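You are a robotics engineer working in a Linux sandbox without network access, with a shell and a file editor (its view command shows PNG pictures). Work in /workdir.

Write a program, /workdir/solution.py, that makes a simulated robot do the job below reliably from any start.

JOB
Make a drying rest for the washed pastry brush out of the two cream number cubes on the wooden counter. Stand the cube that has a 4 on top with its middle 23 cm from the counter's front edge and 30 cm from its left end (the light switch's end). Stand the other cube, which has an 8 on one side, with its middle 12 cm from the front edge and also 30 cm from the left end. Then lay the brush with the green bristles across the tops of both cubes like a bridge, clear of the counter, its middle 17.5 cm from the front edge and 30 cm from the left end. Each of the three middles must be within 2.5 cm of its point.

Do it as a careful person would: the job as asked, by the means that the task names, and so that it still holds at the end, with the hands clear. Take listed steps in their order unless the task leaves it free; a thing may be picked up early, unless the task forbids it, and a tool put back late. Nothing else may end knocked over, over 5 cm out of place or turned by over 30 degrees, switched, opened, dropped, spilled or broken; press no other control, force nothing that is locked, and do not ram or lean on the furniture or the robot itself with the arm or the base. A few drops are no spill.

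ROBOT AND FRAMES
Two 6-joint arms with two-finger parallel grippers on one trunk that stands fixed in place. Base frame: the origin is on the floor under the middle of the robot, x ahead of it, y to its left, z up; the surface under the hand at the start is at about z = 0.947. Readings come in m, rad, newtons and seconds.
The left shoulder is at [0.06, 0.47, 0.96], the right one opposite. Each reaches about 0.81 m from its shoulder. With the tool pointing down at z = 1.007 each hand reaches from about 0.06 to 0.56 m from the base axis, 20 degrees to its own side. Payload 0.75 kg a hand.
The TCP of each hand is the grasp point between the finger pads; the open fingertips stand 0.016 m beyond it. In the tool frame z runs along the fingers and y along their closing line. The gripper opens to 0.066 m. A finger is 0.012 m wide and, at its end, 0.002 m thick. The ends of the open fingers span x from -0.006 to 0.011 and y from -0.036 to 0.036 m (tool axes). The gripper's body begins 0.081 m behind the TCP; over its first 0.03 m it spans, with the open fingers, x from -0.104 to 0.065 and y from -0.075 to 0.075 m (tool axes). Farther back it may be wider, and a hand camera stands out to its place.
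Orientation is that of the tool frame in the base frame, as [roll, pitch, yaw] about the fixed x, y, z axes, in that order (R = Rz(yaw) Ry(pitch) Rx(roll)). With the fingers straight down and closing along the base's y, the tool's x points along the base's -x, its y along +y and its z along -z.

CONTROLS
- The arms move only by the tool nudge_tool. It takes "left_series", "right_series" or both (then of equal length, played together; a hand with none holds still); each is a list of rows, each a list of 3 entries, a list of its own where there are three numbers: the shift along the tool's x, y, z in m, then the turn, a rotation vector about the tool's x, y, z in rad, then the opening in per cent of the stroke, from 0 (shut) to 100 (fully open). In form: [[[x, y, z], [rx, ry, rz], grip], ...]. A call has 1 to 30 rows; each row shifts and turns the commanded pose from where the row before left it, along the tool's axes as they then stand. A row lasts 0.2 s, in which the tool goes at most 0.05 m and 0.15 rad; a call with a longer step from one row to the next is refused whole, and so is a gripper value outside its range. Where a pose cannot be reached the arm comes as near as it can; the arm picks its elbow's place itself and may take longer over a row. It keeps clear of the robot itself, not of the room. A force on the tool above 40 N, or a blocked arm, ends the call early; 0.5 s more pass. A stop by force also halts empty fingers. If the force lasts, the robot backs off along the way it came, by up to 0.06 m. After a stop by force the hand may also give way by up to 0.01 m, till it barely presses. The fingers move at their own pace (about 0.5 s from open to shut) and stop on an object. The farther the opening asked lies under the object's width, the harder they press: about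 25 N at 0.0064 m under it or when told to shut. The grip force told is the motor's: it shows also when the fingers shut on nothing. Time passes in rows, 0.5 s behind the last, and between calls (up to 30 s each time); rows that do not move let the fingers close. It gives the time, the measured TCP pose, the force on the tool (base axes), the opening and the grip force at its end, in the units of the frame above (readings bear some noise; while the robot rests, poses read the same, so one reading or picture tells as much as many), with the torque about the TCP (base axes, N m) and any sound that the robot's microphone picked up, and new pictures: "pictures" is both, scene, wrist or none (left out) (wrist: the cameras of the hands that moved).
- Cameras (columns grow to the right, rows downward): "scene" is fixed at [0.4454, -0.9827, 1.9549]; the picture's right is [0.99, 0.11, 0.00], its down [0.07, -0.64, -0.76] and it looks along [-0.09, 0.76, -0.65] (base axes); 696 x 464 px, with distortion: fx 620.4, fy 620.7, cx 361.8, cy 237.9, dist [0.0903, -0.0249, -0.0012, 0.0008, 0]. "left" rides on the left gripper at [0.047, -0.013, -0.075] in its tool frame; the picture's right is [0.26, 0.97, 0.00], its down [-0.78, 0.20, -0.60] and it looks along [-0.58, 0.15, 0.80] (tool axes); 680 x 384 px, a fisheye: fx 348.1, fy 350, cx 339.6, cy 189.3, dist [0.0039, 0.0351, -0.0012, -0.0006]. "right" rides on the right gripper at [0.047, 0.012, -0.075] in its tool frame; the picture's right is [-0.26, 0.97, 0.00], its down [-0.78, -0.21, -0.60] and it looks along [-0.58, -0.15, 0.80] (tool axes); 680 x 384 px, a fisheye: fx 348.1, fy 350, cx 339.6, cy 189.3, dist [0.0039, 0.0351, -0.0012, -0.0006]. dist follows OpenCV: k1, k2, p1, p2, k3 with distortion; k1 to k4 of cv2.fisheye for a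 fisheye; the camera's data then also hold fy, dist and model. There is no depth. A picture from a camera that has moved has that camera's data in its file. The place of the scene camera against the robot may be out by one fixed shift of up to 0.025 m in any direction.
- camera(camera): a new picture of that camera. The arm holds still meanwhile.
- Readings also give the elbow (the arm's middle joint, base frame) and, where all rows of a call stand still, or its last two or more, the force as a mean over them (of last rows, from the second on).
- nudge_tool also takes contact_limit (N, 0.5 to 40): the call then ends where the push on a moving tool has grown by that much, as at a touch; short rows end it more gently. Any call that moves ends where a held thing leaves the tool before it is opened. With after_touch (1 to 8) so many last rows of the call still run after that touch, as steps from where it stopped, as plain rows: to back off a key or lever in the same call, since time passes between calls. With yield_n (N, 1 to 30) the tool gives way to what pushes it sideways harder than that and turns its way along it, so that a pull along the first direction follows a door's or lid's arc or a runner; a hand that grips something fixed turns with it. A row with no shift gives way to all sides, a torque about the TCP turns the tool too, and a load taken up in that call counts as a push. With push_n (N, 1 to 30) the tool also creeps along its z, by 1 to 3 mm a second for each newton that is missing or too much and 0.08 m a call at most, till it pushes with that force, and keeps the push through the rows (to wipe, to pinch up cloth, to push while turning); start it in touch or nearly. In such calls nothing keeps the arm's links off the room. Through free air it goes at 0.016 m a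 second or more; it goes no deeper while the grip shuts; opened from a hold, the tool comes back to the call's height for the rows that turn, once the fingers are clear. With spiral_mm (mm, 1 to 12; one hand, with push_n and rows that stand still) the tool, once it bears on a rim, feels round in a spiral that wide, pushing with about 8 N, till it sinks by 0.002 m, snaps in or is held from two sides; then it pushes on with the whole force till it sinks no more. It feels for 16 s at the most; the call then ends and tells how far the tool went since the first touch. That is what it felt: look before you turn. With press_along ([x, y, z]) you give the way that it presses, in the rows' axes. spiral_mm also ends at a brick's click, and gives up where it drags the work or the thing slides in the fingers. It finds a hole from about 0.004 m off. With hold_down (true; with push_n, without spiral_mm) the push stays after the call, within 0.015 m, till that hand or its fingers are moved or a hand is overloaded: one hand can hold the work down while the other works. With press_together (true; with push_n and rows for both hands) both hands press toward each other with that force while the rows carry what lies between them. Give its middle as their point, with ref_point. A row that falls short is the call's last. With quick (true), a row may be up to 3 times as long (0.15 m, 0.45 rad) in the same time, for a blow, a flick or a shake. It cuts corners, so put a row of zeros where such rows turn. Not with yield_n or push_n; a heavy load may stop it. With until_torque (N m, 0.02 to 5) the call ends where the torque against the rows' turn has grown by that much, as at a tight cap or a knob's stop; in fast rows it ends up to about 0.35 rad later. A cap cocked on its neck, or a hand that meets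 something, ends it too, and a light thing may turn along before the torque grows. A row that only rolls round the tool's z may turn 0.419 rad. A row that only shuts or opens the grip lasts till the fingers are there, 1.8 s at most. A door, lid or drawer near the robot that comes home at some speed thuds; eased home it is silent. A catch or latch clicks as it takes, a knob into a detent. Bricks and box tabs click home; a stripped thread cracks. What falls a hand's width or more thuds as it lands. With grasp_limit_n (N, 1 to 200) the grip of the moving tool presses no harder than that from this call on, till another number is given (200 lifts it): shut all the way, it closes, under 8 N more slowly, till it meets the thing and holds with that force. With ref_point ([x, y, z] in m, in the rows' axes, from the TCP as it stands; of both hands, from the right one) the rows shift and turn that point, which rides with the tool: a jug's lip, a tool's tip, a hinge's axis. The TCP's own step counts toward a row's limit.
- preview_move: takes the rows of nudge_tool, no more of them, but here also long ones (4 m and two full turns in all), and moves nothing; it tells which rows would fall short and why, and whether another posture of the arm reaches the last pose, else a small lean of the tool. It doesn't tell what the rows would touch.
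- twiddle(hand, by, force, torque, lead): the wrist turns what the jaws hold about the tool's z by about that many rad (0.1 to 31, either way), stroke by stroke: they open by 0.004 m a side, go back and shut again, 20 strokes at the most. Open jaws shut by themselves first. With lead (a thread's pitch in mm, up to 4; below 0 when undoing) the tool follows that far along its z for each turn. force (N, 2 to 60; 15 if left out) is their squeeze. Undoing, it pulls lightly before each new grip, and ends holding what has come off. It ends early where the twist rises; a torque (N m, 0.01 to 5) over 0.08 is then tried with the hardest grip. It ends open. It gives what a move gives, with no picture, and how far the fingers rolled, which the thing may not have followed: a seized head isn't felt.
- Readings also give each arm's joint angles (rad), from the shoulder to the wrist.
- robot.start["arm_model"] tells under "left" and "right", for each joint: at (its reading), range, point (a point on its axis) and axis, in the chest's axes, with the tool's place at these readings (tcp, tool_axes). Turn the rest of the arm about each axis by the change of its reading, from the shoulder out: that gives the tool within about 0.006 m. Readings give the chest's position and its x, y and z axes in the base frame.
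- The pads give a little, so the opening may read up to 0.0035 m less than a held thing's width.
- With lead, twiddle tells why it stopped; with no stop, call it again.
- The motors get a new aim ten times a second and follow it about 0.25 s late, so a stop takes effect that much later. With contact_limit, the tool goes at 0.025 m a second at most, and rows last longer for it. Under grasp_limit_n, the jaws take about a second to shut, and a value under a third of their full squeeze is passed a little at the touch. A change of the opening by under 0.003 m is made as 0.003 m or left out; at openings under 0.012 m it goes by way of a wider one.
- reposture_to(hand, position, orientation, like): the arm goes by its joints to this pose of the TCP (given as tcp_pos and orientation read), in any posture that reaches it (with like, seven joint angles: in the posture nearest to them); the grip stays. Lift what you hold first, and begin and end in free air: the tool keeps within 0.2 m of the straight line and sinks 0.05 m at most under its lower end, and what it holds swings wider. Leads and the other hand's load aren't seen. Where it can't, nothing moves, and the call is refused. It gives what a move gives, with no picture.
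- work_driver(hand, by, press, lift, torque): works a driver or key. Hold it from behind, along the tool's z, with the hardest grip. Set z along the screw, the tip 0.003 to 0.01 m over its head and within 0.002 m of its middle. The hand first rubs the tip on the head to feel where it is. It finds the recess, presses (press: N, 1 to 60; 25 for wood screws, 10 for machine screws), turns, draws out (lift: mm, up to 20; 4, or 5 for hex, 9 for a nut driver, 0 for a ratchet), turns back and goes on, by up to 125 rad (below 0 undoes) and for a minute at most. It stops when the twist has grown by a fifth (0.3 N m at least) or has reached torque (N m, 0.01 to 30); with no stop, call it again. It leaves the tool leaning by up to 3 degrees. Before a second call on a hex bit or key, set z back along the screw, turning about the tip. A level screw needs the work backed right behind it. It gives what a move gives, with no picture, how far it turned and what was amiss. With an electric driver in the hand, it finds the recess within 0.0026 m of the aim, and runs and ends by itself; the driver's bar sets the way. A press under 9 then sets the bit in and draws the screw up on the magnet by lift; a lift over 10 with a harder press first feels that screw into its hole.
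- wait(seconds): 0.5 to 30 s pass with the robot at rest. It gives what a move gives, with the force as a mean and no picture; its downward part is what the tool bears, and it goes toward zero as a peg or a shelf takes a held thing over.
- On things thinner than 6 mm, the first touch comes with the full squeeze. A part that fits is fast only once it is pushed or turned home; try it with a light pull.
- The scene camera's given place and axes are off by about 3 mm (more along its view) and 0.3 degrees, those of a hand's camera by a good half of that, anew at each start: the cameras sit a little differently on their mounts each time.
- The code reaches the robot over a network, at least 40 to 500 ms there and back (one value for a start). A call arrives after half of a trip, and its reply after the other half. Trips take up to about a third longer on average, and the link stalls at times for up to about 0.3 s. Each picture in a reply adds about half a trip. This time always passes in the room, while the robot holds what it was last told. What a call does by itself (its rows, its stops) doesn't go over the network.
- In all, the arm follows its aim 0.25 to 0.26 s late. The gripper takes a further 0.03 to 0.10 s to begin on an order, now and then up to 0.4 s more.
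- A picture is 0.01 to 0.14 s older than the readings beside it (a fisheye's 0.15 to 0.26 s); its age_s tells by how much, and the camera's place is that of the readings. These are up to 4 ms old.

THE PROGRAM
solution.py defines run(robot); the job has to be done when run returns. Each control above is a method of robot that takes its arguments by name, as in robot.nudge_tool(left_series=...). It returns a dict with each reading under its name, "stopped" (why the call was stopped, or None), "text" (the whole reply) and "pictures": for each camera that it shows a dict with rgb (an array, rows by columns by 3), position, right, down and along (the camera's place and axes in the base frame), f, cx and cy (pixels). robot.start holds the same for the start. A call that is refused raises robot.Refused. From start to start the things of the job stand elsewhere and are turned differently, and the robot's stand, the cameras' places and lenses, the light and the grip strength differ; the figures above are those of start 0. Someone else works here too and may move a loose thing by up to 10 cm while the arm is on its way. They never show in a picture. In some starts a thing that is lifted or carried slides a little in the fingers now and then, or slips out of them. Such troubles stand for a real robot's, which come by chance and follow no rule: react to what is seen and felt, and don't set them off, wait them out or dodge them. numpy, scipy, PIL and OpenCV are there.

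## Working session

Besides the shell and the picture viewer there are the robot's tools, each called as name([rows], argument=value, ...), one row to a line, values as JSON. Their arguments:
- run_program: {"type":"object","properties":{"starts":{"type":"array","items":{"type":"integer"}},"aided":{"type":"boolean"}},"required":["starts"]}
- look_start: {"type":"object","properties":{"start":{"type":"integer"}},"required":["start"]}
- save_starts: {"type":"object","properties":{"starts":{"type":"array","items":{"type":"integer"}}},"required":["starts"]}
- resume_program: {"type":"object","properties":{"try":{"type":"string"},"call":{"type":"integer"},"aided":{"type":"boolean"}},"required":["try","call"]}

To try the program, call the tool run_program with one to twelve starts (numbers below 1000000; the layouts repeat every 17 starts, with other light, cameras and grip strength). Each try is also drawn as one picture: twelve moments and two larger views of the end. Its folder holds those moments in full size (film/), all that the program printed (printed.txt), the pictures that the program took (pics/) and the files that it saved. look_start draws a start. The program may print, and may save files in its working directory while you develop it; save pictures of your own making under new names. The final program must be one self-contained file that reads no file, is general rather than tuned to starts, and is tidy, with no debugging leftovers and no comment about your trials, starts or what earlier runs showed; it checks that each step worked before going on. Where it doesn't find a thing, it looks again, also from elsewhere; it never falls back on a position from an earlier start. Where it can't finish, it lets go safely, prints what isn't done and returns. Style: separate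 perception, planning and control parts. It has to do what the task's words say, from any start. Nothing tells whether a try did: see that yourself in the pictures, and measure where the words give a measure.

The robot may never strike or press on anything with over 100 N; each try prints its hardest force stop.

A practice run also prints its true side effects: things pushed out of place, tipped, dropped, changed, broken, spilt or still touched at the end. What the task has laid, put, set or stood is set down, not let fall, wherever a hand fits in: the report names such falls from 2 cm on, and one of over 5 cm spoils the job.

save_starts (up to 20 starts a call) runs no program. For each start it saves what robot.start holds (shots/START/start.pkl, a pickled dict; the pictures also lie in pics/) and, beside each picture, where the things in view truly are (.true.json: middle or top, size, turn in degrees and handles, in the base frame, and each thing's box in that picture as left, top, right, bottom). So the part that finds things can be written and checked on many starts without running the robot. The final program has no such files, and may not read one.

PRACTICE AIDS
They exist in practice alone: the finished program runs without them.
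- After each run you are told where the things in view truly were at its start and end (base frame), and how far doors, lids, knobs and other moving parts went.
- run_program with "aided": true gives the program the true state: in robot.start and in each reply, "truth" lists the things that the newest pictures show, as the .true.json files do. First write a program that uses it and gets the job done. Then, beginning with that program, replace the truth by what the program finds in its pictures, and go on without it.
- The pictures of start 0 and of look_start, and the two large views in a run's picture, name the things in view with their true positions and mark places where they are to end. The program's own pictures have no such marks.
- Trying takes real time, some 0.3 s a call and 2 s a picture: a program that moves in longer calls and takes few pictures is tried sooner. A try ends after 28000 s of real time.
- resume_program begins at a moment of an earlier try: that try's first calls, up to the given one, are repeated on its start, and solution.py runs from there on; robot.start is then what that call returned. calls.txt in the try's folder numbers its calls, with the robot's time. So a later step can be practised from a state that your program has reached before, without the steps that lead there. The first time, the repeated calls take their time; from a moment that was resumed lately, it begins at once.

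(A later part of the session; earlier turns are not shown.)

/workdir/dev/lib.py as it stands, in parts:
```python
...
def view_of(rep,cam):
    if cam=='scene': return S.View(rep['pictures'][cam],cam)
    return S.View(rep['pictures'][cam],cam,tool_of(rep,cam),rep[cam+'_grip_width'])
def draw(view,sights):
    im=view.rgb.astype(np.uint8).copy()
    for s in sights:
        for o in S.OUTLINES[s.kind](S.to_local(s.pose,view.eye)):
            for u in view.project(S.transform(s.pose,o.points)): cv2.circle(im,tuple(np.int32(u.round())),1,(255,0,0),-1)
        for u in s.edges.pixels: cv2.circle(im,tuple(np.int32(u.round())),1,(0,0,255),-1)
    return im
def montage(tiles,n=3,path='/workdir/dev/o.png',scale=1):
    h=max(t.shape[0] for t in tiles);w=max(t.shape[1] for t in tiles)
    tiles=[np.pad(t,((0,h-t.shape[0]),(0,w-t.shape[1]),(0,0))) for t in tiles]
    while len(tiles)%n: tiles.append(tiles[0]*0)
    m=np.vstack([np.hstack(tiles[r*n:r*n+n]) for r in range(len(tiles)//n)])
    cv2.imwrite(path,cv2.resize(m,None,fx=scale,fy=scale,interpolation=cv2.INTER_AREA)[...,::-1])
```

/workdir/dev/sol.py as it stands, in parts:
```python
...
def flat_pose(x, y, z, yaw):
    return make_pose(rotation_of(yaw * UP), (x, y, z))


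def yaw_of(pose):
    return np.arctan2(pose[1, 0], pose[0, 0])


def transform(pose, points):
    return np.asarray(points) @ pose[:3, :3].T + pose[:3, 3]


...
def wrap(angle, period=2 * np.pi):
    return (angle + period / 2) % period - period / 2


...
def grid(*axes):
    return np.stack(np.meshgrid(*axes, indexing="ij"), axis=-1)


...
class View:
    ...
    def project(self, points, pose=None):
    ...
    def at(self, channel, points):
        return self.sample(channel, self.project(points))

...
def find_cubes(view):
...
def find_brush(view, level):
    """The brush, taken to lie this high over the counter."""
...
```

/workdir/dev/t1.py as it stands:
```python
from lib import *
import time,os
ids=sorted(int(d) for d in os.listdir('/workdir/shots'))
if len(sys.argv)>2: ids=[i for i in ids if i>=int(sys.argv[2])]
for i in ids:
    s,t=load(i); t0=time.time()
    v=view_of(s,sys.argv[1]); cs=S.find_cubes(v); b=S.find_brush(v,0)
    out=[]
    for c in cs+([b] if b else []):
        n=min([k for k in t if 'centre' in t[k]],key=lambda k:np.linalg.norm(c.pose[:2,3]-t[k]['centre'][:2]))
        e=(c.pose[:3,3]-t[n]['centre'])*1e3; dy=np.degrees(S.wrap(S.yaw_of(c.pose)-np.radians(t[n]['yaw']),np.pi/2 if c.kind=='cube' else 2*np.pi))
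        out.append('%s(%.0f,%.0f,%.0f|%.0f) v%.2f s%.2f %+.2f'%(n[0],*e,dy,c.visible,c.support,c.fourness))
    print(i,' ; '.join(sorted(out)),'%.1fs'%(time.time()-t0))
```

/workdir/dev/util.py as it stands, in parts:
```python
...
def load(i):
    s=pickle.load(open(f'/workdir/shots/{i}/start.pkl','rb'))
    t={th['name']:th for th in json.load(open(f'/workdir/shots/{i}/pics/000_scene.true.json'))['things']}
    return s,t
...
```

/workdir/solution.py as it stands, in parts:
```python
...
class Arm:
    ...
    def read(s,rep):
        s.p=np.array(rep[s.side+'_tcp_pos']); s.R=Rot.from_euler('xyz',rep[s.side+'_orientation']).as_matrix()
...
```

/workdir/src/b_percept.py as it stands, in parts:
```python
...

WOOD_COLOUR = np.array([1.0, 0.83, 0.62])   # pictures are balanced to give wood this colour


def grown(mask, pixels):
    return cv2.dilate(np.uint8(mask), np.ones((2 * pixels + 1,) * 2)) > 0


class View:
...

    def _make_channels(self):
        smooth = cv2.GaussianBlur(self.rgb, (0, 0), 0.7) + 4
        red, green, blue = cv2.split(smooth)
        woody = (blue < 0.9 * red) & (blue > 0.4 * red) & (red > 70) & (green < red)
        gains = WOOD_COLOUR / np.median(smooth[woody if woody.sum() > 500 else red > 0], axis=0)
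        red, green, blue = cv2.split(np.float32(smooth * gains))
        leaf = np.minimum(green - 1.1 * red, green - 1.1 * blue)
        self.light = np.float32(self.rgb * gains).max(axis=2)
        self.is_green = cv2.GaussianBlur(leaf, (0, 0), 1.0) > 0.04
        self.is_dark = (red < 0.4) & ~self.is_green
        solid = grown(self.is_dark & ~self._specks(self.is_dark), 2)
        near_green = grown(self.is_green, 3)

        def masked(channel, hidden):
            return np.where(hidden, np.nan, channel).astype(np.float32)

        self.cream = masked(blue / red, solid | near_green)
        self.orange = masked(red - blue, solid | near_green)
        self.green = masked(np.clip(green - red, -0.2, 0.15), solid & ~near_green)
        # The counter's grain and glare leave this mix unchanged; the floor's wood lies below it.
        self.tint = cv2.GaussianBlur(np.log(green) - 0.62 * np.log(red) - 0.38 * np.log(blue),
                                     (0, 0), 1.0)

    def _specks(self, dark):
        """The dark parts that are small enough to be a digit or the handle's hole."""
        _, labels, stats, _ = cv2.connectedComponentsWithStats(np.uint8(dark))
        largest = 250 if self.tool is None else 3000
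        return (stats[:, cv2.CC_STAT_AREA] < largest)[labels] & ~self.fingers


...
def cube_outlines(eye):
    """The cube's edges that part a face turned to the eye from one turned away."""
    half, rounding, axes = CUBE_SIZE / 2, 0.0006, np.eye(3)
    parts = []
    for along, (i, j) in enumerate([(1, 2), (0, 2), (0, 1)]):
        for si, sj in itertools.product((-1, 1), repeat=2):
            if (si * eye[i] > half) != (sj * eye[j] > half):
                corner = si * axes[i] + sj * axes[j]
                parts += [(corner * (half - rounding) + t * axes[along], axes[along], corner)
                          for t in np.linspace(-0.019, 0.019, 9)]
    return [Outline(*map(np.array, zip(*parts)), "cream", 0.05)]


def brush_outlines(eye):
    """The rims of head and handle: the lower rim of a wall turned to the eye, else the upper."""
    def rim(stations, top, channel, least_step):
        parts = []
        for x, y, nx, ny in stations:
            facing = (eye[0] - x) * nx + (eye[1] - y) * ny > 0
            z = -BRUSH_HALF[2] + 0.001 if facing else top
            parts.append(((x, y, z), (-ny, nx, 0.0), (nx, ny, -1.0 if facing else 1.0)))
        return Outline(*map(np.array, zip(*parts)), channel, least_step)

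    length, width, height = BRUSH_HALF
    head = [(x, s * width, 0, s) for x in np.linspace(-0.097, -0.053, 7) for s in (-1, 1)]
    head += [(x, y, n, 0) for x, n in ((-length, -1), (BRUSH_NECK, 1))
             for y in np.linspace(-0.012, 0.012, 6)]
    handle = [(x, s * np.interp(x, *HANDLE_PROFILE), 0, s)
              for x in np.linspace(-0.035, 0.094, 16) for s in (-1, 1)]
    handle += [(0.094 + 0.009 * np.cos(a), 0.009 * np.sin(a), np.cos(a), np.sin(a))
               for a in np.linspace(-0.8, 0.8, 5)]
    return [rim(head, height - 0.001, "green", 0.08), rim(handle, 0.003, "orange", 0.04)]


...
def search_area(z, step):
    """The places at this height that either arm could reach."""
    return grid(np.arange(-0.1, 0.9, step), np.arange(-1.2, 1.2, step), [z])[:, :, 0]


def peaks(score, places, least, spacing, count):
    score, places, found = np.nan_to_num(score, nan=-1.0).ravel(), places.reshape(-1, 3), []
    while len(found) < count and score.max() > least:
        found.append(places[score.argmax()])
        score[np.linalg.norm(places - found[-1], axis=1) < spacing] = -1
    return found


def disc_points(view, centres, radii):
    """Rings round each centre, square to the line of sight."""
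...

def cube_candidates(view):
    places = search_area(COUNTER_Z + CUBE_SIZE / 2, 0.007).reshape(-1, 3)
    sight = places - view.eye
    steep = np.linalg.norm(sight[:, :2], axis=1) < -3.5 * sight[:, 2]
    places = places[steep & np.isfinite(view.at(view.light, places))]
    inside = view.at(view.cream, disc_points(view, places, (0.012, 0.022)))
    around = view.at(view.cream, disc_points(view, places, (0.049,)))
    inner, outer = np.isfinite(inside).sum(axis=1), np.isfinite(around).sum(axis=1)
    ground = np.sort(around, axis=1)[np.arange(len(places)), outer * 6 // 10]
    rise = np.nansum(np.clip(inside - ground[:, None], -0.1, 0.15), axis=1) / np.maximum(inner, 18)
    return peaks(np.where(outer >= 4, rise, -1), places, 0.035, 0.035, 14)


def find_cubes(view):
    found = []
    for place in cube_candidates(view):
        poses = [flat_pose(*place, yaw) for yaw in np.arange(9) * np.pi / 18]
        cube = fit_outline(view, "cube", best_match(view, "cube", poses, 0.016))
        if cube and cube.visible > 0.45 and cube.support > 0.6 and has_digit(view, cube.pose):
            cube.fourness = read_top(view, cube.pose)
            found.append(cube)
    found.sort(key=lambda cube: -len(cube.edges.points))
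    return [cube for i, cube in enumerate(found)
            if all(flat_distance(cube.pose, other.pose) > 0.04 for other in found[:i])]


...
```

View /workdir/dev/o.png

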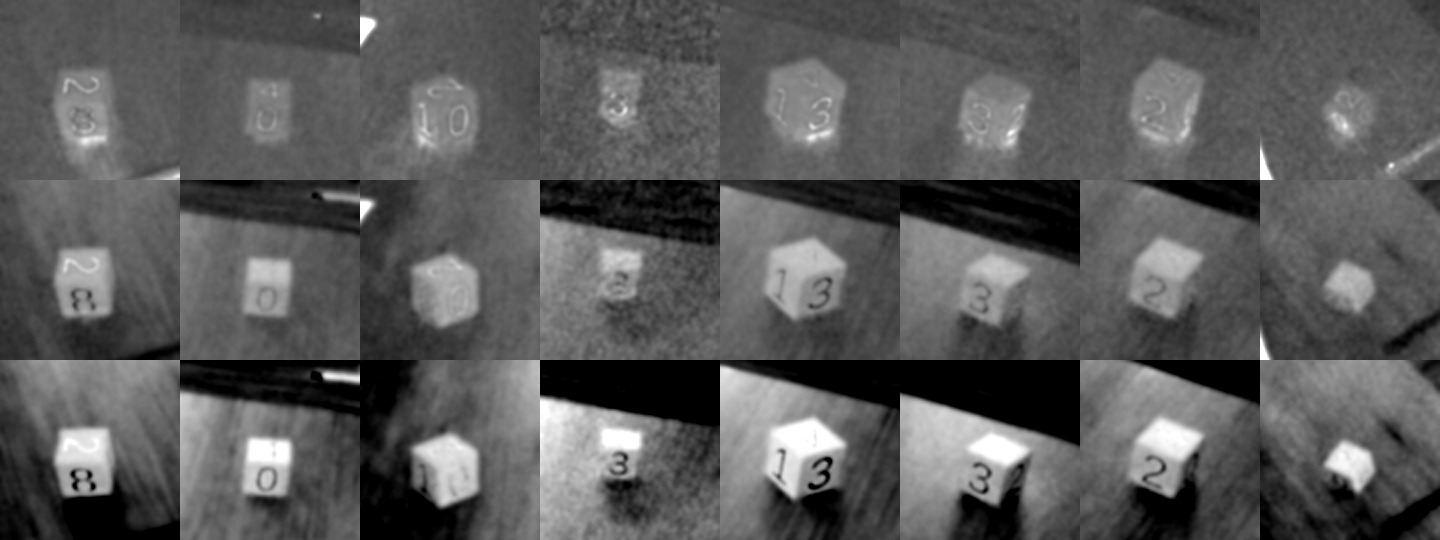

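```bash
cd /workdir && cat > dev/truth.py <<'E'
import numpy as np
from util import load
# layout -> counter corner and yaw
CORNER={}
for i in range(34):
    s,t=load(i)
    if 'fridge counter' in t:
        c=t['fridge counter']; y=np.radians(c['yaw']+180); R=np.array([[np.cos(y),-np.sin(y)],[np.sin(y),np.cos(y)]])
        CORNER[i%17]=(*(np.array(c['top'][:2])+R@[-.27,.83]),y)
if __name__=='__main__':
    for k in sorted(CORNER): print(k,np.round(CORNER[k],3))
E
python dev/truth.py; cat > dev/s1.py <<'E'
from lib import *
from truth import CORNER
for i in range(34):
    if i%17 not in CORNER: continue
    s,t=load(i); v=view_of(s,'scene'); cs=[c for c in S.find_cubes(v) if c.visible>.9 and c.support>.7 and abs(c.fourness)>.1]
    L=np.log(cv2.GaussianBlur(v.rgb,(0,0),0.7)+4)
    red,green,blue=cv2.split(cv2.GaussianBlur(v.rgb,(0,0),0.7)+4)
    woody = (blue < 0.9 * red) & (blue > 0.4 * red) & (red > 70) & (green < red)
    L=L-np.log(np.median(np.dstack([red,green,blue])[woody],axis=0))
    chs=[np.float32(L[...,1]-.8*L[...,0]-.2*L[...,2]),np.float32(L[...,1]-.62*L[...,0]-.38*L[...,2]),np.float32(L[...,2]-L[...,0]),np.float32(L[...,0])]
    x,y,a=CORNER[i%17]; C=S.flat_pose(x,y,.947,a)
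    P=S.transform(C,S.grid(np.arange(.04,.3,.01),-np.arange(.04,.7,.01),[0]).reshape(-1,3))
    P=P[v.at(np.float32(v.is_dark),P)<.1]
    o='%2d wood '%i+' '.join('%+.3f/%+.3f/%+.3f'%tuple(np.nanpercentile(v.at(c,P),[10,50,90])) for c in chs[:3])
    for c in cs[:1]:
        T=S.transform(c.pose,S.grid(np.linspace(-.02,.02,9),np.linspace(-.02,.02,9),[.025]).reshape(-1,3))
        o+='  top '+' '.join('%+.3f'%np.nanmedian(v.at(ch,T)) for ch in chs)
    print(o)
E
python dev/s1.py
```

```text
0 [0.25 0.43 0.  ]
2 [0.25 0.53 0.  ]
3 [0.25 0.53 0.  ]
4 [0.3  0.48 0.  ]
5 [0.25 0.58 0.  ]
6 [0.3  0.53 0.  ]
7 [0.25 0.58 0.  ]
8 [0.25 0.63 0.  ]
9 [0.25 0.53 0.  ]
10 [0.25 0.53 0.  ]
12 [0.014 0.764 0.785]
13 [0.25 0.53 0.  ]
14 [0.3  0.53 0.  ]
16 [0.25 0.58 0.  ]
 0 wood +0.013/+0.028/+0.045 +0.001/+0.006/+0.018 +0.039/+0.126/+0.204  top +0.083 +0.025 +0.327 +0.133
 2 wood +0.001/+0.015/+0.034 -0.002/+0.004/+0.020 -0.030/+0.061/+0.176  top +0.072 +0.027 +0.246 +0.097
 3 wood +0.016/+0.028/+0.041 +0.003/+0.008/+0.021 +0.045/+0.115/+0.160  top +0.086 +0.025 +0.331 +0.060
 4 wood -0.008/+0.005/+0.017 -0.005/+0.002/+0.011 -0.043/+0.022/+0.071  top +0.065 +0.022 +0.231 +0.098
 5 wood +0.014/+0.026/+0.039 +0.010/+0.014/+0.029 -0.006/+0.070/+0.125  top +0.086 +0.034 +0.290 +0.103
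 6 wood -0.008/+0.006/+0.021 -0.003/+0.003/+0.020 -0.081/+0.018/+0.103  top +0.074 +0.021 +0.288 +0.113
 7 wood +0.000/+0.018/+0.039 -0.005/+0.001/+0.014 -0.016/+0.089/+0.201  top +0.072 +0.023 +0.268 +0.076
 8 wood +0.004/+0.017/+0.028 +0.001/+0.006/+0.014 -0.009/+0.066/+0.117  top +0.081 +0.028 +0.296 +0.109
 9 wood +0.002/+0.019/+0.035 -0.002/+0.007/+0.022 -0.020/+0.068/+0.142  top +0.081 +0.030 +0.282 +0.087
10 wood -0.013/+0.001/+0.015 -0.012/-0.004/+0.007 -0.063/+0.021/+0.142  top +0.062 +0.021 +0.232 +0.079
12 wood +0.012/+0.027/+0.040 +0.012/+0.017/+0.027 -0.032/+0.055/+0.117  top +0.087 +0.036 +0.275 +0.075
13 wood -0.034/-0.018/+0.009 -0.029/-0.024/-0.007 -0.070/+0.032/+0.172  top +0.040 +0.000 +0.223 +0.106
14 wood -0.004/+0.014/+0.051 -0.010/-0.000/+0.021 -0.050/+0.076/+0.266  top +0.075 +0.023 +0.284 +0.129
16 wood -0.029/-0.008/+0.023 -0.029/-0.021/-0.001 -0.052/+0.065/+0.227  top +0.043 +0.001 +0.227 +0.137
17 wood -0.015/+0.001/+0.028 -0.016/-0.008/+0.010 -0.059/+0.050/+0.210
19 wood +0.012/+0.025/+0.040 +0.006/+0.010/+0.023 +0.007/+0.083/+0.174  top +0.081 +0.030 +0.282 +0.112
20 wood +0.007/+0.021/+0.038 +0.004/+0.008/+0.021 -0.025/+0.067/+0.173  top +0.078 +0.032 +0.249 +0.088
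21 wood +0.011/+0.023/+0.035 +0.005/+0.009/+0.017 +0.003/+0.083/+0.130  top +0.086 +0.030 +0.316 +0.098
22 wood -0.016/-0.001/+0.017 -0.011/-0.002/+0.014 -0.083/+0.011/+0.084  top +0.051 +0.012 +0.222 +0.071
23 wood -0.010/+0.000/+0.017 -0.006/+0.000/+0.017 -0.085/+0.007/+0.091  top +0.070 +0.019 +0.280 +0.086
24 wood -0.006/+0.007/+0.028 -0.003/+0.004/+0.019 -0.074/+0.028/+0.124  top +0.066 +0.021 +0.253 +0.090
25 wood -0.020/-0.004/+0.009 -0.012/-0.004/+0.004 -0.079/+0.004/+0.060  top +0.062 +0.018 +0.243 +0.070
26 wood +0.002/+0.015/+0.032 -0.007/+0.001/+0.019 -0.005/+0.083/+0.167  top +0.077 +0.019 +0.322 +0.165
27 wood -0.009/+0.002/+0.017 -0.002/+0.002/+0.018 -0.087/+0.006/+0.071  top +0.067 +0.021 +0.248 +0.073
29 wood -0.011/+0.003/+0.015 -0.005/+0.001/+0.011 -0.076/+0.012/+0.088  top +0.067 +0.021 +0.248 +0.079
30 wood +0.008/+0.025/+0.041 +0.004/+0.012/+0.027 -0.017/+0.071/+0.151  top +0.086 +0.033 +0.294 +0.074
31 wood +0.000/+0.015/+0.029 +0.003/+0.009/+0.021 -0.058/+0.039/+0.108  top +0.075 +0.028 +0.260 +0.102
33 wood -0.023/-0.006/+0.007 -0.015/-0.007/+0.005 -0.091/+0.004/+0.088  top +0.057 +0.015 +0.234 +0.131
```

```bash
cd /workdir && python - <<'E'
import re
p='src/b_percept.py'; s=open(p).read()
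a=s.index('    def _make_channels(self):'); b=s.index('    def _specks(self, dark):')
s=s[:a]+'''    def _make_channels(self):
        smooth = cv2.GaussianBlur(self.rgb, (0, 0), 0.7) + 4
        red, green, blue = cv2.split(smooth)
        woody = (blue < 0.9 * red) & (blue > 0.4 * red) & (red > 70) & (green < red)
        balanced = np.float32(smooth / np.median(smooth[woody if woody.sum() > 500 else red > 0], axis=0))
        red, green, blue = cv2.split(np.log(balanced))
        self.light = self.rgb.max(axis=2)
        self.is_green = cv2.GaussianBlur(np.minimum(green - red - 0.2, green - blue + 0.1), (0, 0), 1.0) > 0.08
        self.is_green &= green > -1.6
        self.is_dark = (red < -0.9) & ~self.is_green
        solid = grown(self.is_dark & ~self._specks(self.is_dark), 2)
        near_green = grown(self.is_green, 3)

        def masked(channel, hidden):
            return np.where(hidden, np.nan, channel).astype(np.float32)

        cream = green - 0.8 * red - 0.2 * blue
        self.cream = masked(cream, solid | near_green)
        self.orange = masked(ORANGE(red,green,blue,balanced), solid | near_green)
        self.green = masked(np.clip(balanced[..., 1] - balanced[..., 0], 0, 0.3), solid & ~near_green)
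        # The counter's grain and glare leave this mix unchanged; the floor's wood lies below it.
        self.tint = cv2.GaussianBlur(green - 0.62 * red - 0.38 * blue, (0, 0), 1.0)
        self.wood = masked((np.abs(self.tint) < 0.06) & (np.abs(blue - red) < 0.35) & (red > -0.6), solid)

'''+s[b:]
s=s.replace("WOOD_COLOUR = np.array([1.0, 0.83, 0.62])   # pictures are balanced to give wood this colour\n","ORANGE=lambda r,g,b,bal: r-b\nOSTEP=0.06\n")
s=s.replace('"cream", 0.05)]','"cream", 0.012)]').replace('"orange", 0.04)','"orange", OSTEP)')
a=s.index('def cube_candidates(view):'); b=s.index('def find_cubes(view):')
s=s[:a]+'''def wood_around(view, places):
    """The share of wood in a ring just outside a cube at each of these places."""
    ring = view.at(view.wood, disc_points(view, places, (0.052, 0.065)))
    return np.nansum(ring, axis=1) / np.maximum(np.isfinite(ring).sum(axis=1), 10)


def cube_candidates(view):
    places = search_area(COUNTER_Z + CUBE_SIZE / 2, 0.007).reshape(-1, 3)
    sight = places - view.eye
    steep = np.linalg.norm(sight[:, :2], axis=1) < -3.5 * sight[:, 2]
    places = places[steep & np.isfinite(view.at(view.light, places))]
    places = places[wood_around(view, places) > 0.7]
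    inside = view.at(view.cream, disc_points(view, places, (0.012, 0.022)))
    around = view.at(view.cream, disc_points(view, places, (0.049,)))
    inner, outer = np.isfinite(inside).sum(axis=1), np.isfinite(around).sum(axis=1)
    ground = np.sort(around, axis=1)[np.arange(len(places)), outer * 6 // 10]
    rise = inside - ground[:, None]
    rise = np.where(rise > 0.12, 0, np.clip(rise, -0.02, 0.04))
    return peaks(np.where(outer >= 4, np.nansum(rise, axis=1) / np.maximum(inner, 18), -1),
                 places, 0.008, 0.035, 12)


'''+s[b:]
open(p,'w').write(s)
p='dev/t1.py'; s=open(p).read()
s=s.replace("np.radians(t[n]['yaw']),np.pi/2","np.radians(t[n]['yaw']+180),np.pi/2")
open(p,'w').write(s)
E
python dev/t1.py scene
```

```text
0 l(-8,-21,-0|1) v1.00 s1.00 +0.27 ; p(-1,-16,-1|-0) v1.00 s1.00 +0.00 ; r(-4,-12,0|-1) v1.00 s0.96 -0.26 ; r(298,211,0|19) v0.56 s0.73 +0.00 0.5s
1 l(3,-17,-0|0) v1.00 s1.00 +0.34 ; l(414,-141,0|-25) v0.87 s0.66 +0.00 ; p(5,-16,-1|-1) v1.00 s0.97 +0.00 ; r(0,-13,-0|-1) v1.00 s1.00 -0.20 0.4s
2 l(-10,44,0|-1) v1.00 s0.61 +0.00 ; l(2,-12,-0|2) v1.00 s1.00 +0.26 ; p(5,-8,-1|-0) v0.98 s0.89 +0.00 ; r(4,-5,-0|3) v1.00 s0.98 -0.23 0.4s
3 l(-9,-4,-0|-2) v1.00 s1.00 +0.29 ; l(307,-102,-0|-32) v0.87 s0.62 +0.00 ; p(-6,-5,-1|-1) v0.97 s0.93 +0.00 ; r(-10,-4,0|-1) v0.74 s1.00 -0.15 0.5s
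4 l(2,-2,0|-2) v1.00 s0.96 +0.24 ; p(3,2,-1|-0) v0.97 s0.92 +0.00 ; r(-1,1,0|-3) v1.00 s1.00 -0.23 0.5s
5 l(-10,-31,-0|-2) v1.00 s1.00 +0.27 ; l(338,-113,0|30) v1.00 s0.69 +0.00 ; p(-4,-25,-1|-1) v1.00 s0.89 +0.00 ; r(-10,-22,-0|-2) v1.00 s1.00 -0.25 0.5s
6 l(3,6,0|-1) v1.00 s1.00 +0.24 ; p(4,10,-1|0) v0.94 s0.98 +0.00 ; r(-2,14,-0|-3) v1.00 s1.00 -0.21 0.5s
7 l(13,-28,-0|-5) v1.00 s0.98 +0.26 ; p(14,-20,-1|-0) v0.87 s0.87 +0.00 ; r(12,-14,-0|-3) v1.00 s0.96 -0.25 0.4s
8 l(-22,-29,-0|-3) v1.00 s1.00 +0.27 ; p(-18,-20,-1|-1) v1.00 s0.79 +0.00 ; r(-23,-12,-0|-1) v1.00 s1.00 -0.23 0.4s
9 l(-4,-15,-0|-1) v1.00 s0.96 +0.28 ; l(338,-104,-0|38) v0.91 s0.65 +0.00 ; p(-2,-11,-1|-0) v0.97 s0.80 +0.00 ; r(-3,-8,-0|0) v1.00 s0.94 -0.23 0.5s
10 l(9,6,-0|-0) v1.00 s1.00 +0.24 ; p(13,15,-1|1) v0.98 s0.84 +0.00 ; r(9,15,-0|3) v1.00 s1.00 -0.19 0.5s
11 l(-15,-15,-0|-1) v1.00 s1.00 +0.24 ; l(318,-107,0|-37) v0.93 s0.62 +0.00 ; p(-10,-12,-1|-0) v1.00 s0.90 +0.00 ; r(-12,-7,-0|-0) v1.00 s1.00 -0.20 0.5s
12 l(10,-11,-0|2) v1.00 s1.00 +0.27 ; p(8,-4,-1|-1) v0.97 s0.95 +0.00 ; r(5,-6,-0|4) v1.00 s1.00 -0.22 0.5s
13 l(1,-36,-0|-1) v1.00 s1.00 +0.36 ; p(2,-29,-1|-0) v0.98 s0.87 +0.00 ; r(1,-25,-0|0) v1.00 s1.00 -0.22 0.5s
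14 l(0,27,-0|3) v1.00 s1.00 +0.30 ; p(7,35,-1|1) v1.00 s0.75 +0.00 ; r(2,40,-0|-5) v1.00 s1.00 -0.27 0.4s
15 l(3,-15,-0|-1) v1.00 s0.98 +0.26 ; p(6,-11,-1|-1) v1.00 s1.00 +0.00 ; r(4,-7,-0|-1) v1.00 s1.00 -0.22 0.5s
16 l(-11,-17,-0|-3) v1.00 s0.91 +0.27 ; l(158,723,-0|-10) v1.00 s0.65 +0.00 ; p(-9,-19,-1|-1) v0.97 s0.89 +0.00 ; r(-8,-16,0|-0) v1.00 s1.00 -0.17 0.5s
17 l(-2,-15,-0|-6) v1.00 s0.96 +0.23 ; p(2,-7,-1|-0) v0.98 s0.77 +0.00 ; r(-0,-3,-0|-4) v0.87 s0.85 -0.22 0.4s
18 l(14,-34,-0|12) v1.00 s0.70 +0.25 ; p(14,-26,-1|-1) v0.83 s0.92 +0.00 ; r(15,-19,-0|2) v1.00 s0.89 -0.18 0.4s
19 l(9,-20,-0|-0) v1.00 s1.00 +0.28 ; p(12,-16,-1|-1) v0.97 s0.98 +0.00 ; r(10,-13,0|1) v1.00 s1.00 -0.22 0.5s
20 l(10,-13,-0|3) v1.00 s0.93 +0.26 ; l(287,-184,-0|-13) v0.54 s0.62 +0.00 ; p(13,-8,-1|-1) v0.97 s0.82 +0.00 ; r(11,-5,-0|-1) v1.00 s0.91 -0.26 0.5s
21 l(2,-14,-0|-1) v1.00 s1.00 +0.24 ; p(5,-14,-1|-0) v0.97 s0.92 +0.00 ; r(3,-12,0|-1) v1.00 s1.00 -0.16 0.5s
22 l(-24,2,-0|-0) v1.00 s0.96 +0.23 ; p(-18,8,-1|2) v0.97 s0.79 +0.00 ; r(-21,9,-0|-0) v1.00 s1.00 -0.16 0.4s
23 l(-206,200,0|22) v0.48 s0.77 +0.00 ; l(-24,7,-0|1) v1.00 s1.00 +0.25 ; p(-20,12,-1|1) v0.94 s0.92 +0.00 ; r(-21,14,-0|-0) v1.00 s0.83 -0.31 0.4s
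24 l(-19,4,-0|2) v0.72 s1.00 +0.30 ; l(-288,175,-0|-40) v1.00 s0.69 +0.00 ; p(-11,11,-1|0) v0.95 s0.97 +0.00 ; r(-17,16,0|-3) v1.00 s1.00 -0.28 0.5s
25 l(1,-6,0|-1) v1.00 s1.00 +0.26 ; p(3,3,-1|1) v0.97 s0.84 +0.00 ; r(-0,3,-0|-2) v1.00 s1.00 -0.17 ; r(-433,-539,0|34) v0.65 s0.63 +0.00 0.5s
26 l(-19,10,-0|-3) v0.80 s0.93 +0.26 ; p(-12,19,-1|-0) v0.95 s0.67 +0.00 ; r(-20,24,-0|-5) v1.00 s0.89 -0.27 0.4s
27 l(-33,-3,-0|1) v1.00 s1.00 +0.30 ; p(-28,6,-1|0) v0.95 s0.65 +0.00 ; r(-36,9,-0|-1) v1.00 s0.94 -0.33 0.4s
28 l(-0,-11,-0|7) v1.00 s0.80 +0.30 ; l(-631,582,-0|30) v0.54 s0.69 +0.00 ; p(4,-9,-1|0) v0.97 s0.79 +0.00 ; r(6,-2,-0|3) v1.00 s1.00 -0.21 0.5s
29 l(2,19,-0|1) v1.00 s0.93 +0.28 ; p(-4,32,-1|0) v0.97 s0.80 +0.00 ; r(-6,31,-0|1) v1.00 s0.94 -0.24 0.5s
30 l(378,-126,-0|-21) v0.67 s0.64 +0.00 ; l(408,-51,0|-33) v1.00 s0.61 +0.00 ; l(7,-18,-0|2) v1.00 s0.94 +0.28 ; p(12,-16,-1|-1) v0.97 s0.98 +0.00 ; r(11,-14,0|-2) v1.00 s0.93 -0.30 0.5s
31 l(2,-12,-0|1) v1.00 s0.89 +0.25 ; l(363,-93,0|-12) v0.91 s0.63 +0.00 ; p(8,-9,-1|-1) v1.00 s0.86 +0.00 ; r(2,-5,-0|1) v1.00 s1.00 -0.17 0.5s
32 l(-4,-23,-0|2) v1.00 s0.96 +0.24 ; l(391,-99,0|-2) v0.94 s0.65 +0.00 ; p(2,-17,-1|-0) v1.00 s0.87 +0.00 ; r(-1,-9,-0|4) v1.00 s0.98 -0.19 0.5s
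33 l(-5,9,-0|-0) v1.00 s1.00 +0.24 ; p(-2,16,-0|0) v0.87 s0.96 +0.00 ; r(-491,-520,-0|44) v0.61 s0.70 +0.00 ; r(-5,16,-0|-3) v1.00 s0.96 -0.23 0.4s
```

```bash
cd /workdir && cat > dev/t2.py <<'E'
from lib import *
import time
for run in ('005_start10','005_start0','005_start6'):
    log=pickle.load(open(f'/workdir/runs/{run}/log.pkl','rb'))
    print(run)
    for tag,side,rep in log:
        if side+'_tcp_pos' not in rep or side not in rep['pictures']: continue
        t0=time.time(); v=view_of(rep,side); cs=S.find_cubes(v); b=S.find_brush(v,0)
        t={k['name']:k for k in rep['truth'] if 'centre' in k and ('cube' in k['name'] or 'brush' in k['name'])}
        out=[];seen=set()
        for c in cs+([b] if b else []):
            if not t: out.append('FALSE'); continue
            n=min(t,key=lambda k:np.linalg.norm(c.pose[:2,3]-t[k]['centre'][:2])); seen.add(n)
            e=(c.pose[:3,3]-t[n]['centre'])*1e3; dy=np.degrees(S.wrap(S.yaw_of(c.pose)-np.radians(t[n]['yaw']+180),np.pi/2 if c.kind=='cube' else 2*np.pi))
            out.append('%s(%.0f,%.0f,%.0f|%.0f) v%.2f s%.2f %+.2f'%(n[0],*e,dy,c.visible,c.support,c.fourness))
        for n in t:
            if n not in seen:
                u=v.project(np.array(t[n]['centre']))
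                if 0<u[0]<680 and 0<u[1]<384: out.append('MISS %s@%d,%d d%.2f'%(n[0],*u,np.linalg.norm(t[n]['centre']-v.eye)))
        print(' ',tag,side[0],' ; '.join(sorted(out)),'%.1f'%(time.time()-t0))
E
python dev/t2.py
```

```text
005_start10
  start l MISS p@150,141 d0.36 ; MISS r@70,200 d0.45 ; l(-20,12,-10|3) v0.70 s1.00 +0.27 0.4
  corner0 l MISS p@7,33 d0.39 ; l(-2,5,0|5) v1.00 s1.00 +0.25 0.3
  corner1 l MISS r@27,147 d0.44 ; l(-13,6,-6|5) v1.00 s1.00 +0.25 ; p(19,-6,-1|7) v0.41 s1.00 +0.00 0.3
  corner2 l MISS l@195,139 d0.25 0.2
  corner3 l  0.2
  corner4 l  0.2
  corner5 l MISS l@147,177 d0.28 0.2
  corner6 l MISS r@139,229 d0.38 ; l(269,-84,14|24) v0.63 s0.68 +0.00 ; p(5,-5,-6|6) v0.75 s0.94 +0.00 0.3
  corner7 l p(5,-4,-1|7) v0.76 s0.88 +0.00 ; r(12,5,4|7) v1.00 s1.00 -0.18 ; r(141,-48,7|20) v0.89 s0.65 +0.16 0.3
  corner8 l MISS r@551,271 d0.37 ; p(8,-6,-2|4) v0.70 s0.89 +0.00 0.2
  lcube0 l l(-1,6,3|5) v1.00 s1.00 +0.27 0.2
  lcube1 l l(-1,2,1|6) v1.00 s1.00 +0.27 ; l(-56,294,-8|-7) v0.63 s0.62 +0.00 0.2
  lcube2 l l(-1,-1,-1|5) v1.00 s1.00 +0.22 0.2
  lcube3 l l(-1,-3,-1|5) v1.00 s0.98 +0.20 0.2
  lcube4 l l(-1,1,2|5) v1.00 s1.00 +0.17 ; l(25,265,-12|-31) v0.81 s0.61 +0.00 0.2
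  lcube5 l l(-1,-1,1|5) v1.00 s1.00 +0.21 ; l(-11,197,-8|-25) v0.59 s0.62 +0.00 0.2
  lcube6 l l(-0,0,2|5) v1.00 s1.00 +0.18 ; l(14,149,11|7) v0.69 s0.62 +0.00 0.2
  lcube7 l l(1,3,2|10) v1.00 s0.98 +0.21 0.2
  rcube0 r MISS l@592,330 d0.59 ; MISS p@536,184 d0.32 ; r(-6,11,-0|4) v1.00 s1.00 -0.19 0.3
  rcube4 r MISS l@482,263 d0.56 ; p(-5,-3,-3|2) v0.62 s0.74 +0.00 ; r(-2,5,1|4) v1.00 s1.00 +0.00 0.3
  rcube5 r MISS l@486,253 d0.53 ; p(-7,4,-8|10) v0.59 s0.81 +0.00 ; r(-0,5,0|4) v1.00 s1.00 -0.22 0.2
  rcube6 r MISS l@463,179 d0.57 ; p(-8,19,-14|10) v0.87 s0.98 +0.00 ; r(0,4,1|3) v1.00 s1.00 +0.00 0.2
  rcube7 r MISS l@566,249 d0.61 ; p(-8,2,-1|4) v0.54 s1.00 +0.00 ; r(-3,9,1|5) v1.00 s1.00 -0.19 ; r(99,-193,12|17) v0.70 s0.68 +0.00 0.3
  brush0 l l(-25,11,-12|6) v0.83 s1.00 +0.25 ; p(8,-2,-4|7) v0.89 s0.91 +0.00 ; r(14,9,3|7) v1.00 s0.98 -0.14 0.3
  brush1 l p(5,-2,-5|6) v0.79 s0.94 +0.00 ; r(12,9,3|7) v1.00 s0.83 -0.15 0.3
  brush2 l MISS l@534,306 d0.46 ; p(-5,-0,-3|4) v1.00 s0.84 +0.00 ; r(-16,15,1|8) v0.48 s0.62 +0.00 0.3
  brush3 l MISS l@575,315 d0.41 ; MISS r@145,230 d0.26 ; p(-3,-3,-3|4) v0.79 s0.80 +0.00 0.4
  brush4 l MISS l@595,300 d0.39 ; MISS p@325,95 d0.19 ; MISS r@136,201 d0.24 0.3
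  brush5 l MISS l@625,317 d0.37 ; MISS p@337,84 d0.15 ; MISS r@110,214 d0.21 0.2
  brush6 l MISS l@639,339 d0.37 ; MISS p@339,109 d0.12 ; MISS r@84,252 d0.19 0.1
  brush7 l MISS l@602,277 d0.39 ; MISS p@334,94 d0.15 ; MISS r@134,189 d0.23 0.1
  touch0 l  0.1
  touch1 l  0.1
  shut l l(-115,163,-7|-6) v0.65 s0.74 +0.00 ; p(14,-5,0|5) v0.67 s0.90 +0.00 0.3
005_start0
  start l l(9,-3,4|-1) v1.00 s1.00 +0.23 ; p(7,-11,-21|-1) v0.56 s1.00 +0.00 0.4
  corner0 l l(4,-2,-1|-2) v1.00 s1.00 +0.18 0.2
  corner1 l l(9,-3,3|-1) v1.00 s1.00 +0.19 ; p(4,-8,-19|-1) v0.52 s1.00 +0.00 0.3
  corner2 l l(4,0,-2|-2) v0.65 s1.00 +0.00 0.2
  corner3 l  0.2
  corner4 l  0.1
  corner5 l l(-101,424,-23|30) v0.46 s1.00 +0.00 0.2
  corner8 l MISS r@531,308 d0.45 ; p(-4,-0,-11|-4) v0.48 s1.00 +0.00 0.2
  lcube0 l l(0,-2,-3|-3) v1.00 s1.00 +0.23 0.2
  lcube1 l MISS p@1,229 d0.48 ; MISS r@3,291 d0.59 ; l(-2,-0,-2|-2) v1.00 s1.00 +0.33 0.2
  lcube2 l l(-1,-1,-2|-2) v1.00 s1.00 +0.23 0.2
  lcube3 l l(1,-1,-2|-2) v1.00 s1.00 +0.18 0.2
  lcube4 l MISS p@22,137 d0.48 ; MISS r@37,187 d0.59 ; l(-2,-3,-4|-2) v1.00 s1.00 +0.19 0.2
  lcube5 l MISS p@3,127 d0.45 ; MISS r@23,181 d0.57 ; l(-1,-2,-3|-2) v1.00 s1.00 +0.21 0.2
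  lcube6 l MISS p@34,76 d0.48 ; MISS r@55,117 d0.59 ; l(-3,-5,-4|-3) v0.93 s1.00 +0.21 0.2
  lcube7 l MISS p@11,123 d0.51 ; MISS r@2,175 d0.62 ; l(1,-2,-3|-3) v1.00 s1.00 +0.19 0.2
  rcube0 r MISS l@672,288 d0.63 ; MISS p@531,178 d0.32 ; r(-1,2,-3|2) v1.00 s1.00 -0.16 0.3
  rcube1 r MISS l@605,349 d0.61 ; p(-2,-1,-5|1) v0.48 s0.93 +0.00 ; r(-1,-0,-2|2) v1.00 s1.00 -0.17 0.3
  rcube2 r MISS l@623,356 d0.57 ; p(-2,0,-7|2) v0.57 s0.97 +0.00 ; r(0,-0,-3|2) v1.00 s1.00 -0.13 0.3
  rcube3 r MISS l@636,344 d0.53 ; p(-1,-6,-0|3) v0.49 s0.94 +0.00 ; r(105,-90,13|19) v0.57 s0.81 +0.00 ; r(2,-0,-2|2) v1.00 s1.00 -0.19 0.3
  rcube4 r MISS l@571,231 d0.62 ; p(-1,1,-8|3) v0.71 s0.98 +0.00 ; r(0,1,-2|2) v1.00 s1.00 -0.25 0.3
  rcube5 r MISS l@580,227 d0.59 ; p(0,-3,-5|5) v0.57 s1.00 +0.00 ; r(1,0,-2|2) v1.00 s1.00 -0.18 0.3
  rcube6 r MISS l@550,152 d0.62 ; p(-0,5,-9|2) v0.75 s1.00 +0.00 ; r(0,1,-2|1) v1.00 s1.00 -0.23 0.2
  rcube7 r MISS l@641,215 d0.64 ; p(-1,-0,-6|1) v0.51 s1.00 +0.00 ; r(0,1,-2|2) v1.00 s1.00 -0.17 0.3
  brush0 r MISS l@547,350 d0.59 ; p(6,8,-15|1) v0.86 s0.96 +0.00 ; r(3,4,-4|2) v0.54 s1.00 +0.00 0.3
  brush1 r MISS l@566,369 d0.53 ; MISS r@182,228 d0.24 ; p(1,1,-4|2) v0.89 s0.96 +0.00 0.2
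  brush2 r p(-184,-167,13|3) v0.56 s0.73 +0.00 ; p(5,1,-7|2) v1.00 s0.84 +0.00 ; r(4,3,-2|1) v1.00 s1.00 -0.19 0.3
  brush3 r p(5,0,-8|3) v0.84 s0.72 +0.00 ; r(8,0,-5|1) v0.57 s0.87 +0.00 0.3
  brush4 r MISS r@212,245 d0.24 ; p(3,0,-0|2) v0.71 s0.78 +0.00 0.2
  brush5 r MISS r@176,267 d0.21 ; p(4,1,-5|2) v1.00 s0.70 +0.00 0.3
  brush6 r MISS r@162,304 d0.19 ; p(4,1,-4|2) v0.95 s0.68 +0.00 0.2
  brush7 r MISS r@198,243 d0.23 ; p(9,1,-5|2) v1.00 s0.76 +0.00 0.2
  touch0 l MISS l@104,368 d0.27 0.1
  touch1 l  0.1
  shut l MISS l@464,274 d0.28 ; p(-1,-5,-7|-1) v0.97 s1.00 +0.00 0.3
005_start6
  start l l(-367,233,-5|17) v0.94 s0.61 +0.00 0.3
  corner0 l MISS p@5,37 d0.38 ; l(6,-6,12|-3) v1.00 s1.00 +0.20 0.2
  corner1 l l(11,-12,18|-2) v1.00 s1.00 +0.21 ; p(8,-14,-7|-2) v0.44 s0.93 +0.00 0.3
  corner2 l MISS l@127,115 d0.26 0.2
  corner3 l l(-41,542,-14|13) v0.70 s0.66 +0.00 0.2
  corner4 l  0.2
  corner5 l MISS l@86,156 d0.29 0.2
  corner6 l MISS l@496,254 d0.38 ; MISS r@49,221 d0.44 ; p(6,-15,-3|-1) v0.83 s0.88 +0.00 0.3
  corner7 l l(27,-9,-2|-28) v0.52 s0.64 +0.00 ; p(4,-12,-5|-2) v0.83 s0.87 +0.00 ; r(-4,-59,-10|31) v0.78 s0.67 +0.00 ; r(-8,-12,4|-4) v0.72 s1.00 -0.18 0.3
  corner8 l MISS r@535,345 d0.46 ; p(0,-2,3|-1) v0.63 s0.97 +0.00 0.2
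  lcube0 l l(4,-6,10|-3) v1.00 s1.00 +0.20 0.2
  lcube1 l l(1,-3,9|-2) v1.00 s1.00 +0.22 ; l(304,-210,-1|-12) v0.48 s0.69 +0.00 0.2
  lcube2 l l(1,-4,6|-2) v1.00 s1.00 +0.20 0.2
  lcube4 l l(-4,-4,11|-8) v1.00 s0.98 +0.18 0.2
  lcube5 l l(-3,-3,9|-3) v1.00 s1.00 +0.21 ; l(53,-34,-22|-1) v1.00 s0.67 +0.00 0.2
  lcube6 l l(-6,-3,10|-3) v1.00 s1.00 +0.21 0.2
  lcube7 l MISS p@5,23 d0.36 ; l(2,-4,13|-3) v1.00 s1.00 +0.20 0.2
  rcube0 r MISS l@633,320 d0.65 ; MISS p@605,213 d0.40 ; r(-7,6,2|-2) v1.00 s1.00 -0.18 0.2
  rcube4 r MISS l@427,266 d0.65 ; MISS p@489,186 d0.40 ; r(1,1,12|-2) v1.00 s1.00 -0.11 ; r(15,79,-26|-5) v1.00 s0.69 +0.00 0.2
  rcube5 r MISS l@429,273 d0.61 ; MISS p@500,190 d0.36 ; r(1,0,8|-2) v1.00 s1.00 -0.17 0.2
  rcube6 r MISS l@412,195 d0.65 ; MISS p@478,131 d0.40 ; r(135,-82,-3|-3) v0.67 s0.69 +0.00 ; r(166,-16,-10|-3) v0.59 s0.62 +0.00 ; r(5,-3,14|2) v1.00 s0.96 -0.03 0.2
  rcube7 r MISS l@609,253 d0.66 ; MISS p@591,156 d0.40 ; r(-6,5,2|-2) v1.00 s1.00 -0.21 0.2
  brush0 l MISS l@597,219 d0.37 ; p(5,-15,2|-2) v0.90 s0.91 +0.00 ; r(-9,-17,11|-3) v0.69 s0.78 -0.22 ; r(32,-61,-4|-43) v0.91 s0.63 +0.00 0.3
  brush1 l MISS l@659,216 d0.33 ; MISS r@155,354 d0.40 ; p(-0,-10,6|-2) v0.83 s0.88 +0.00 0.3
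  brush2 l MISS l@496,316 d0.44 ; p(5,-17,7|-3) v1.00 s0.84 +0.00 ; r(388,32,-23|-14) v0.76 s0.68 +0.00 0.3
  brush3 l MISS l@533,332 d0.39 ; p(-33,-12,35|-2) v0.63 s0.72 +0.00 0.2
  brush7 l MISS l@556,290 d0.37 ; MISS p@327,118 d0.14 0.2
  touch0 l MISS l@81,379 d0.32 0.1
  touch1 l  0.1
  shut l MISS l@407,311 d0.29 ; MISS p@72,71 d0.23 0.2
```

```bash
cd /workdir && cat > dev/v8.py <<'E'
from lib import *
tiles=[]
for run,tags in (('005_start10',('brush3','brush4','brush6')),('005_start6',('brush2','brush3','brush7'))):
    log=pickle.load(open(f'/workdir/runs/{run}/log.pkl','rb'))
    for tag,side,rep in log:
        if tag in tags:
            v=view_of(rep,side); b=S.find_brush(v,0)
            im=draw(v,[b] if b else [])
            cs,_=cv2.findContours(np.uint8(v.fingers),cv2.RETR_LIST,cv2.CHAIN_APPROX_NONE); cv2.drawContours(im,cs,-1,(255,255,0),1)
            cs,_=cv2.findContours(np.uint8(v.is_green),cv2.RETR_LIST,cv2.CHAIN_APPROX_NONE); cv2.drawContours(im,cs,-1,(255,0,255),1)
            tiles.append(im)
montage(tiles,2)
E
rm -f dev/o.png; python dev/v8.py
```

```text
(no output)
```

View /workdir/dev/o.png

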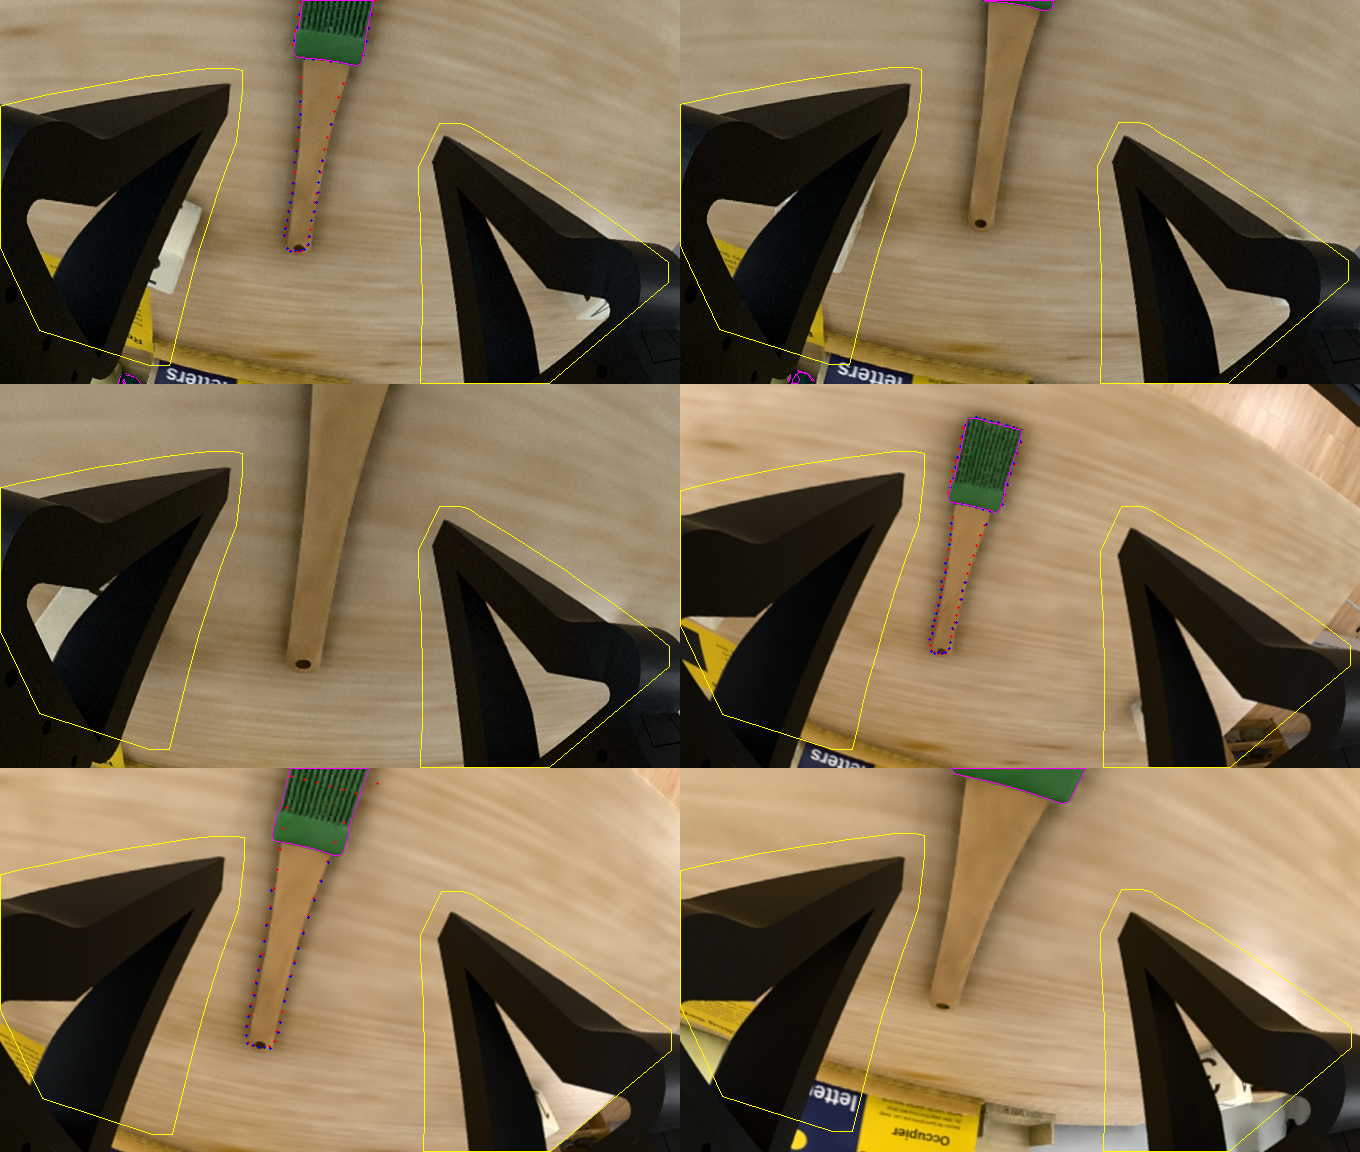

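```bash
cd /workdir && cat > dev/v9.py <<'E'
from lib import *
from truth import CORNER
def evid(v,anchors):
    t=np.where(v.wood>0,v.tint,np.nan).astype(np.float32)
    t0=np.nanmedian(v.at(t,anchors))
    sm=cv2.GaussianBlur(v.tint,(0,0),1.5)
    w=np.clip((sm-t0+0.014)/0.007,-1,1)
    w=np.where(v.wood>0,w,-0.5); w=np.where(v.is_dark,-0.2,w); w=np.where(v.fingers,0,w)
    return np.float32(w)
tiles=[]
def tile(v,lay):
    x,y,a=CORNER[lay]; C=S.flat_pose(x,y,.947,a)
    A=S.transform(C,S.grid(np.arange(.04,.3,.01),-np.arange(.04,.7,.01),[0]).reshape(-1,3))
    w=evid(v,A)
    P=S.transform(C,S.grid(np.arange(.5,-.25,-.004),np.arange(.3,-.7,-.004),[0])[:,:,0])
    m=np.nan_to_num(v.at(w,P)); g=np.uint8((m+1)*127); im=np.dstack([g]*3); cv2.circle(im,(75,125),3,(255,0,0),-1)
    return im
for i in (0,4,6,10,12,13,14,16,22,23,25,26,27,29,33):
    s,t=load(i); tiles.append(tile(view_of(s,'scene'),i%17))
for run,lay in (('005_start10',10),('005_start0',0),('005_start6',6)):
    for tag,side,rep in pickle.load(open(f'/workdir/runs/{run}/log.pkl','rb')):
        if tag in ('start','corner2','corner3','corner4','corner5'): tiles.append(tile(view_of(rep,side),lay))
montage(tiles,5)
E
rm -f dev/o.png; python dev/v9.py
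```

```text
(no output)
```

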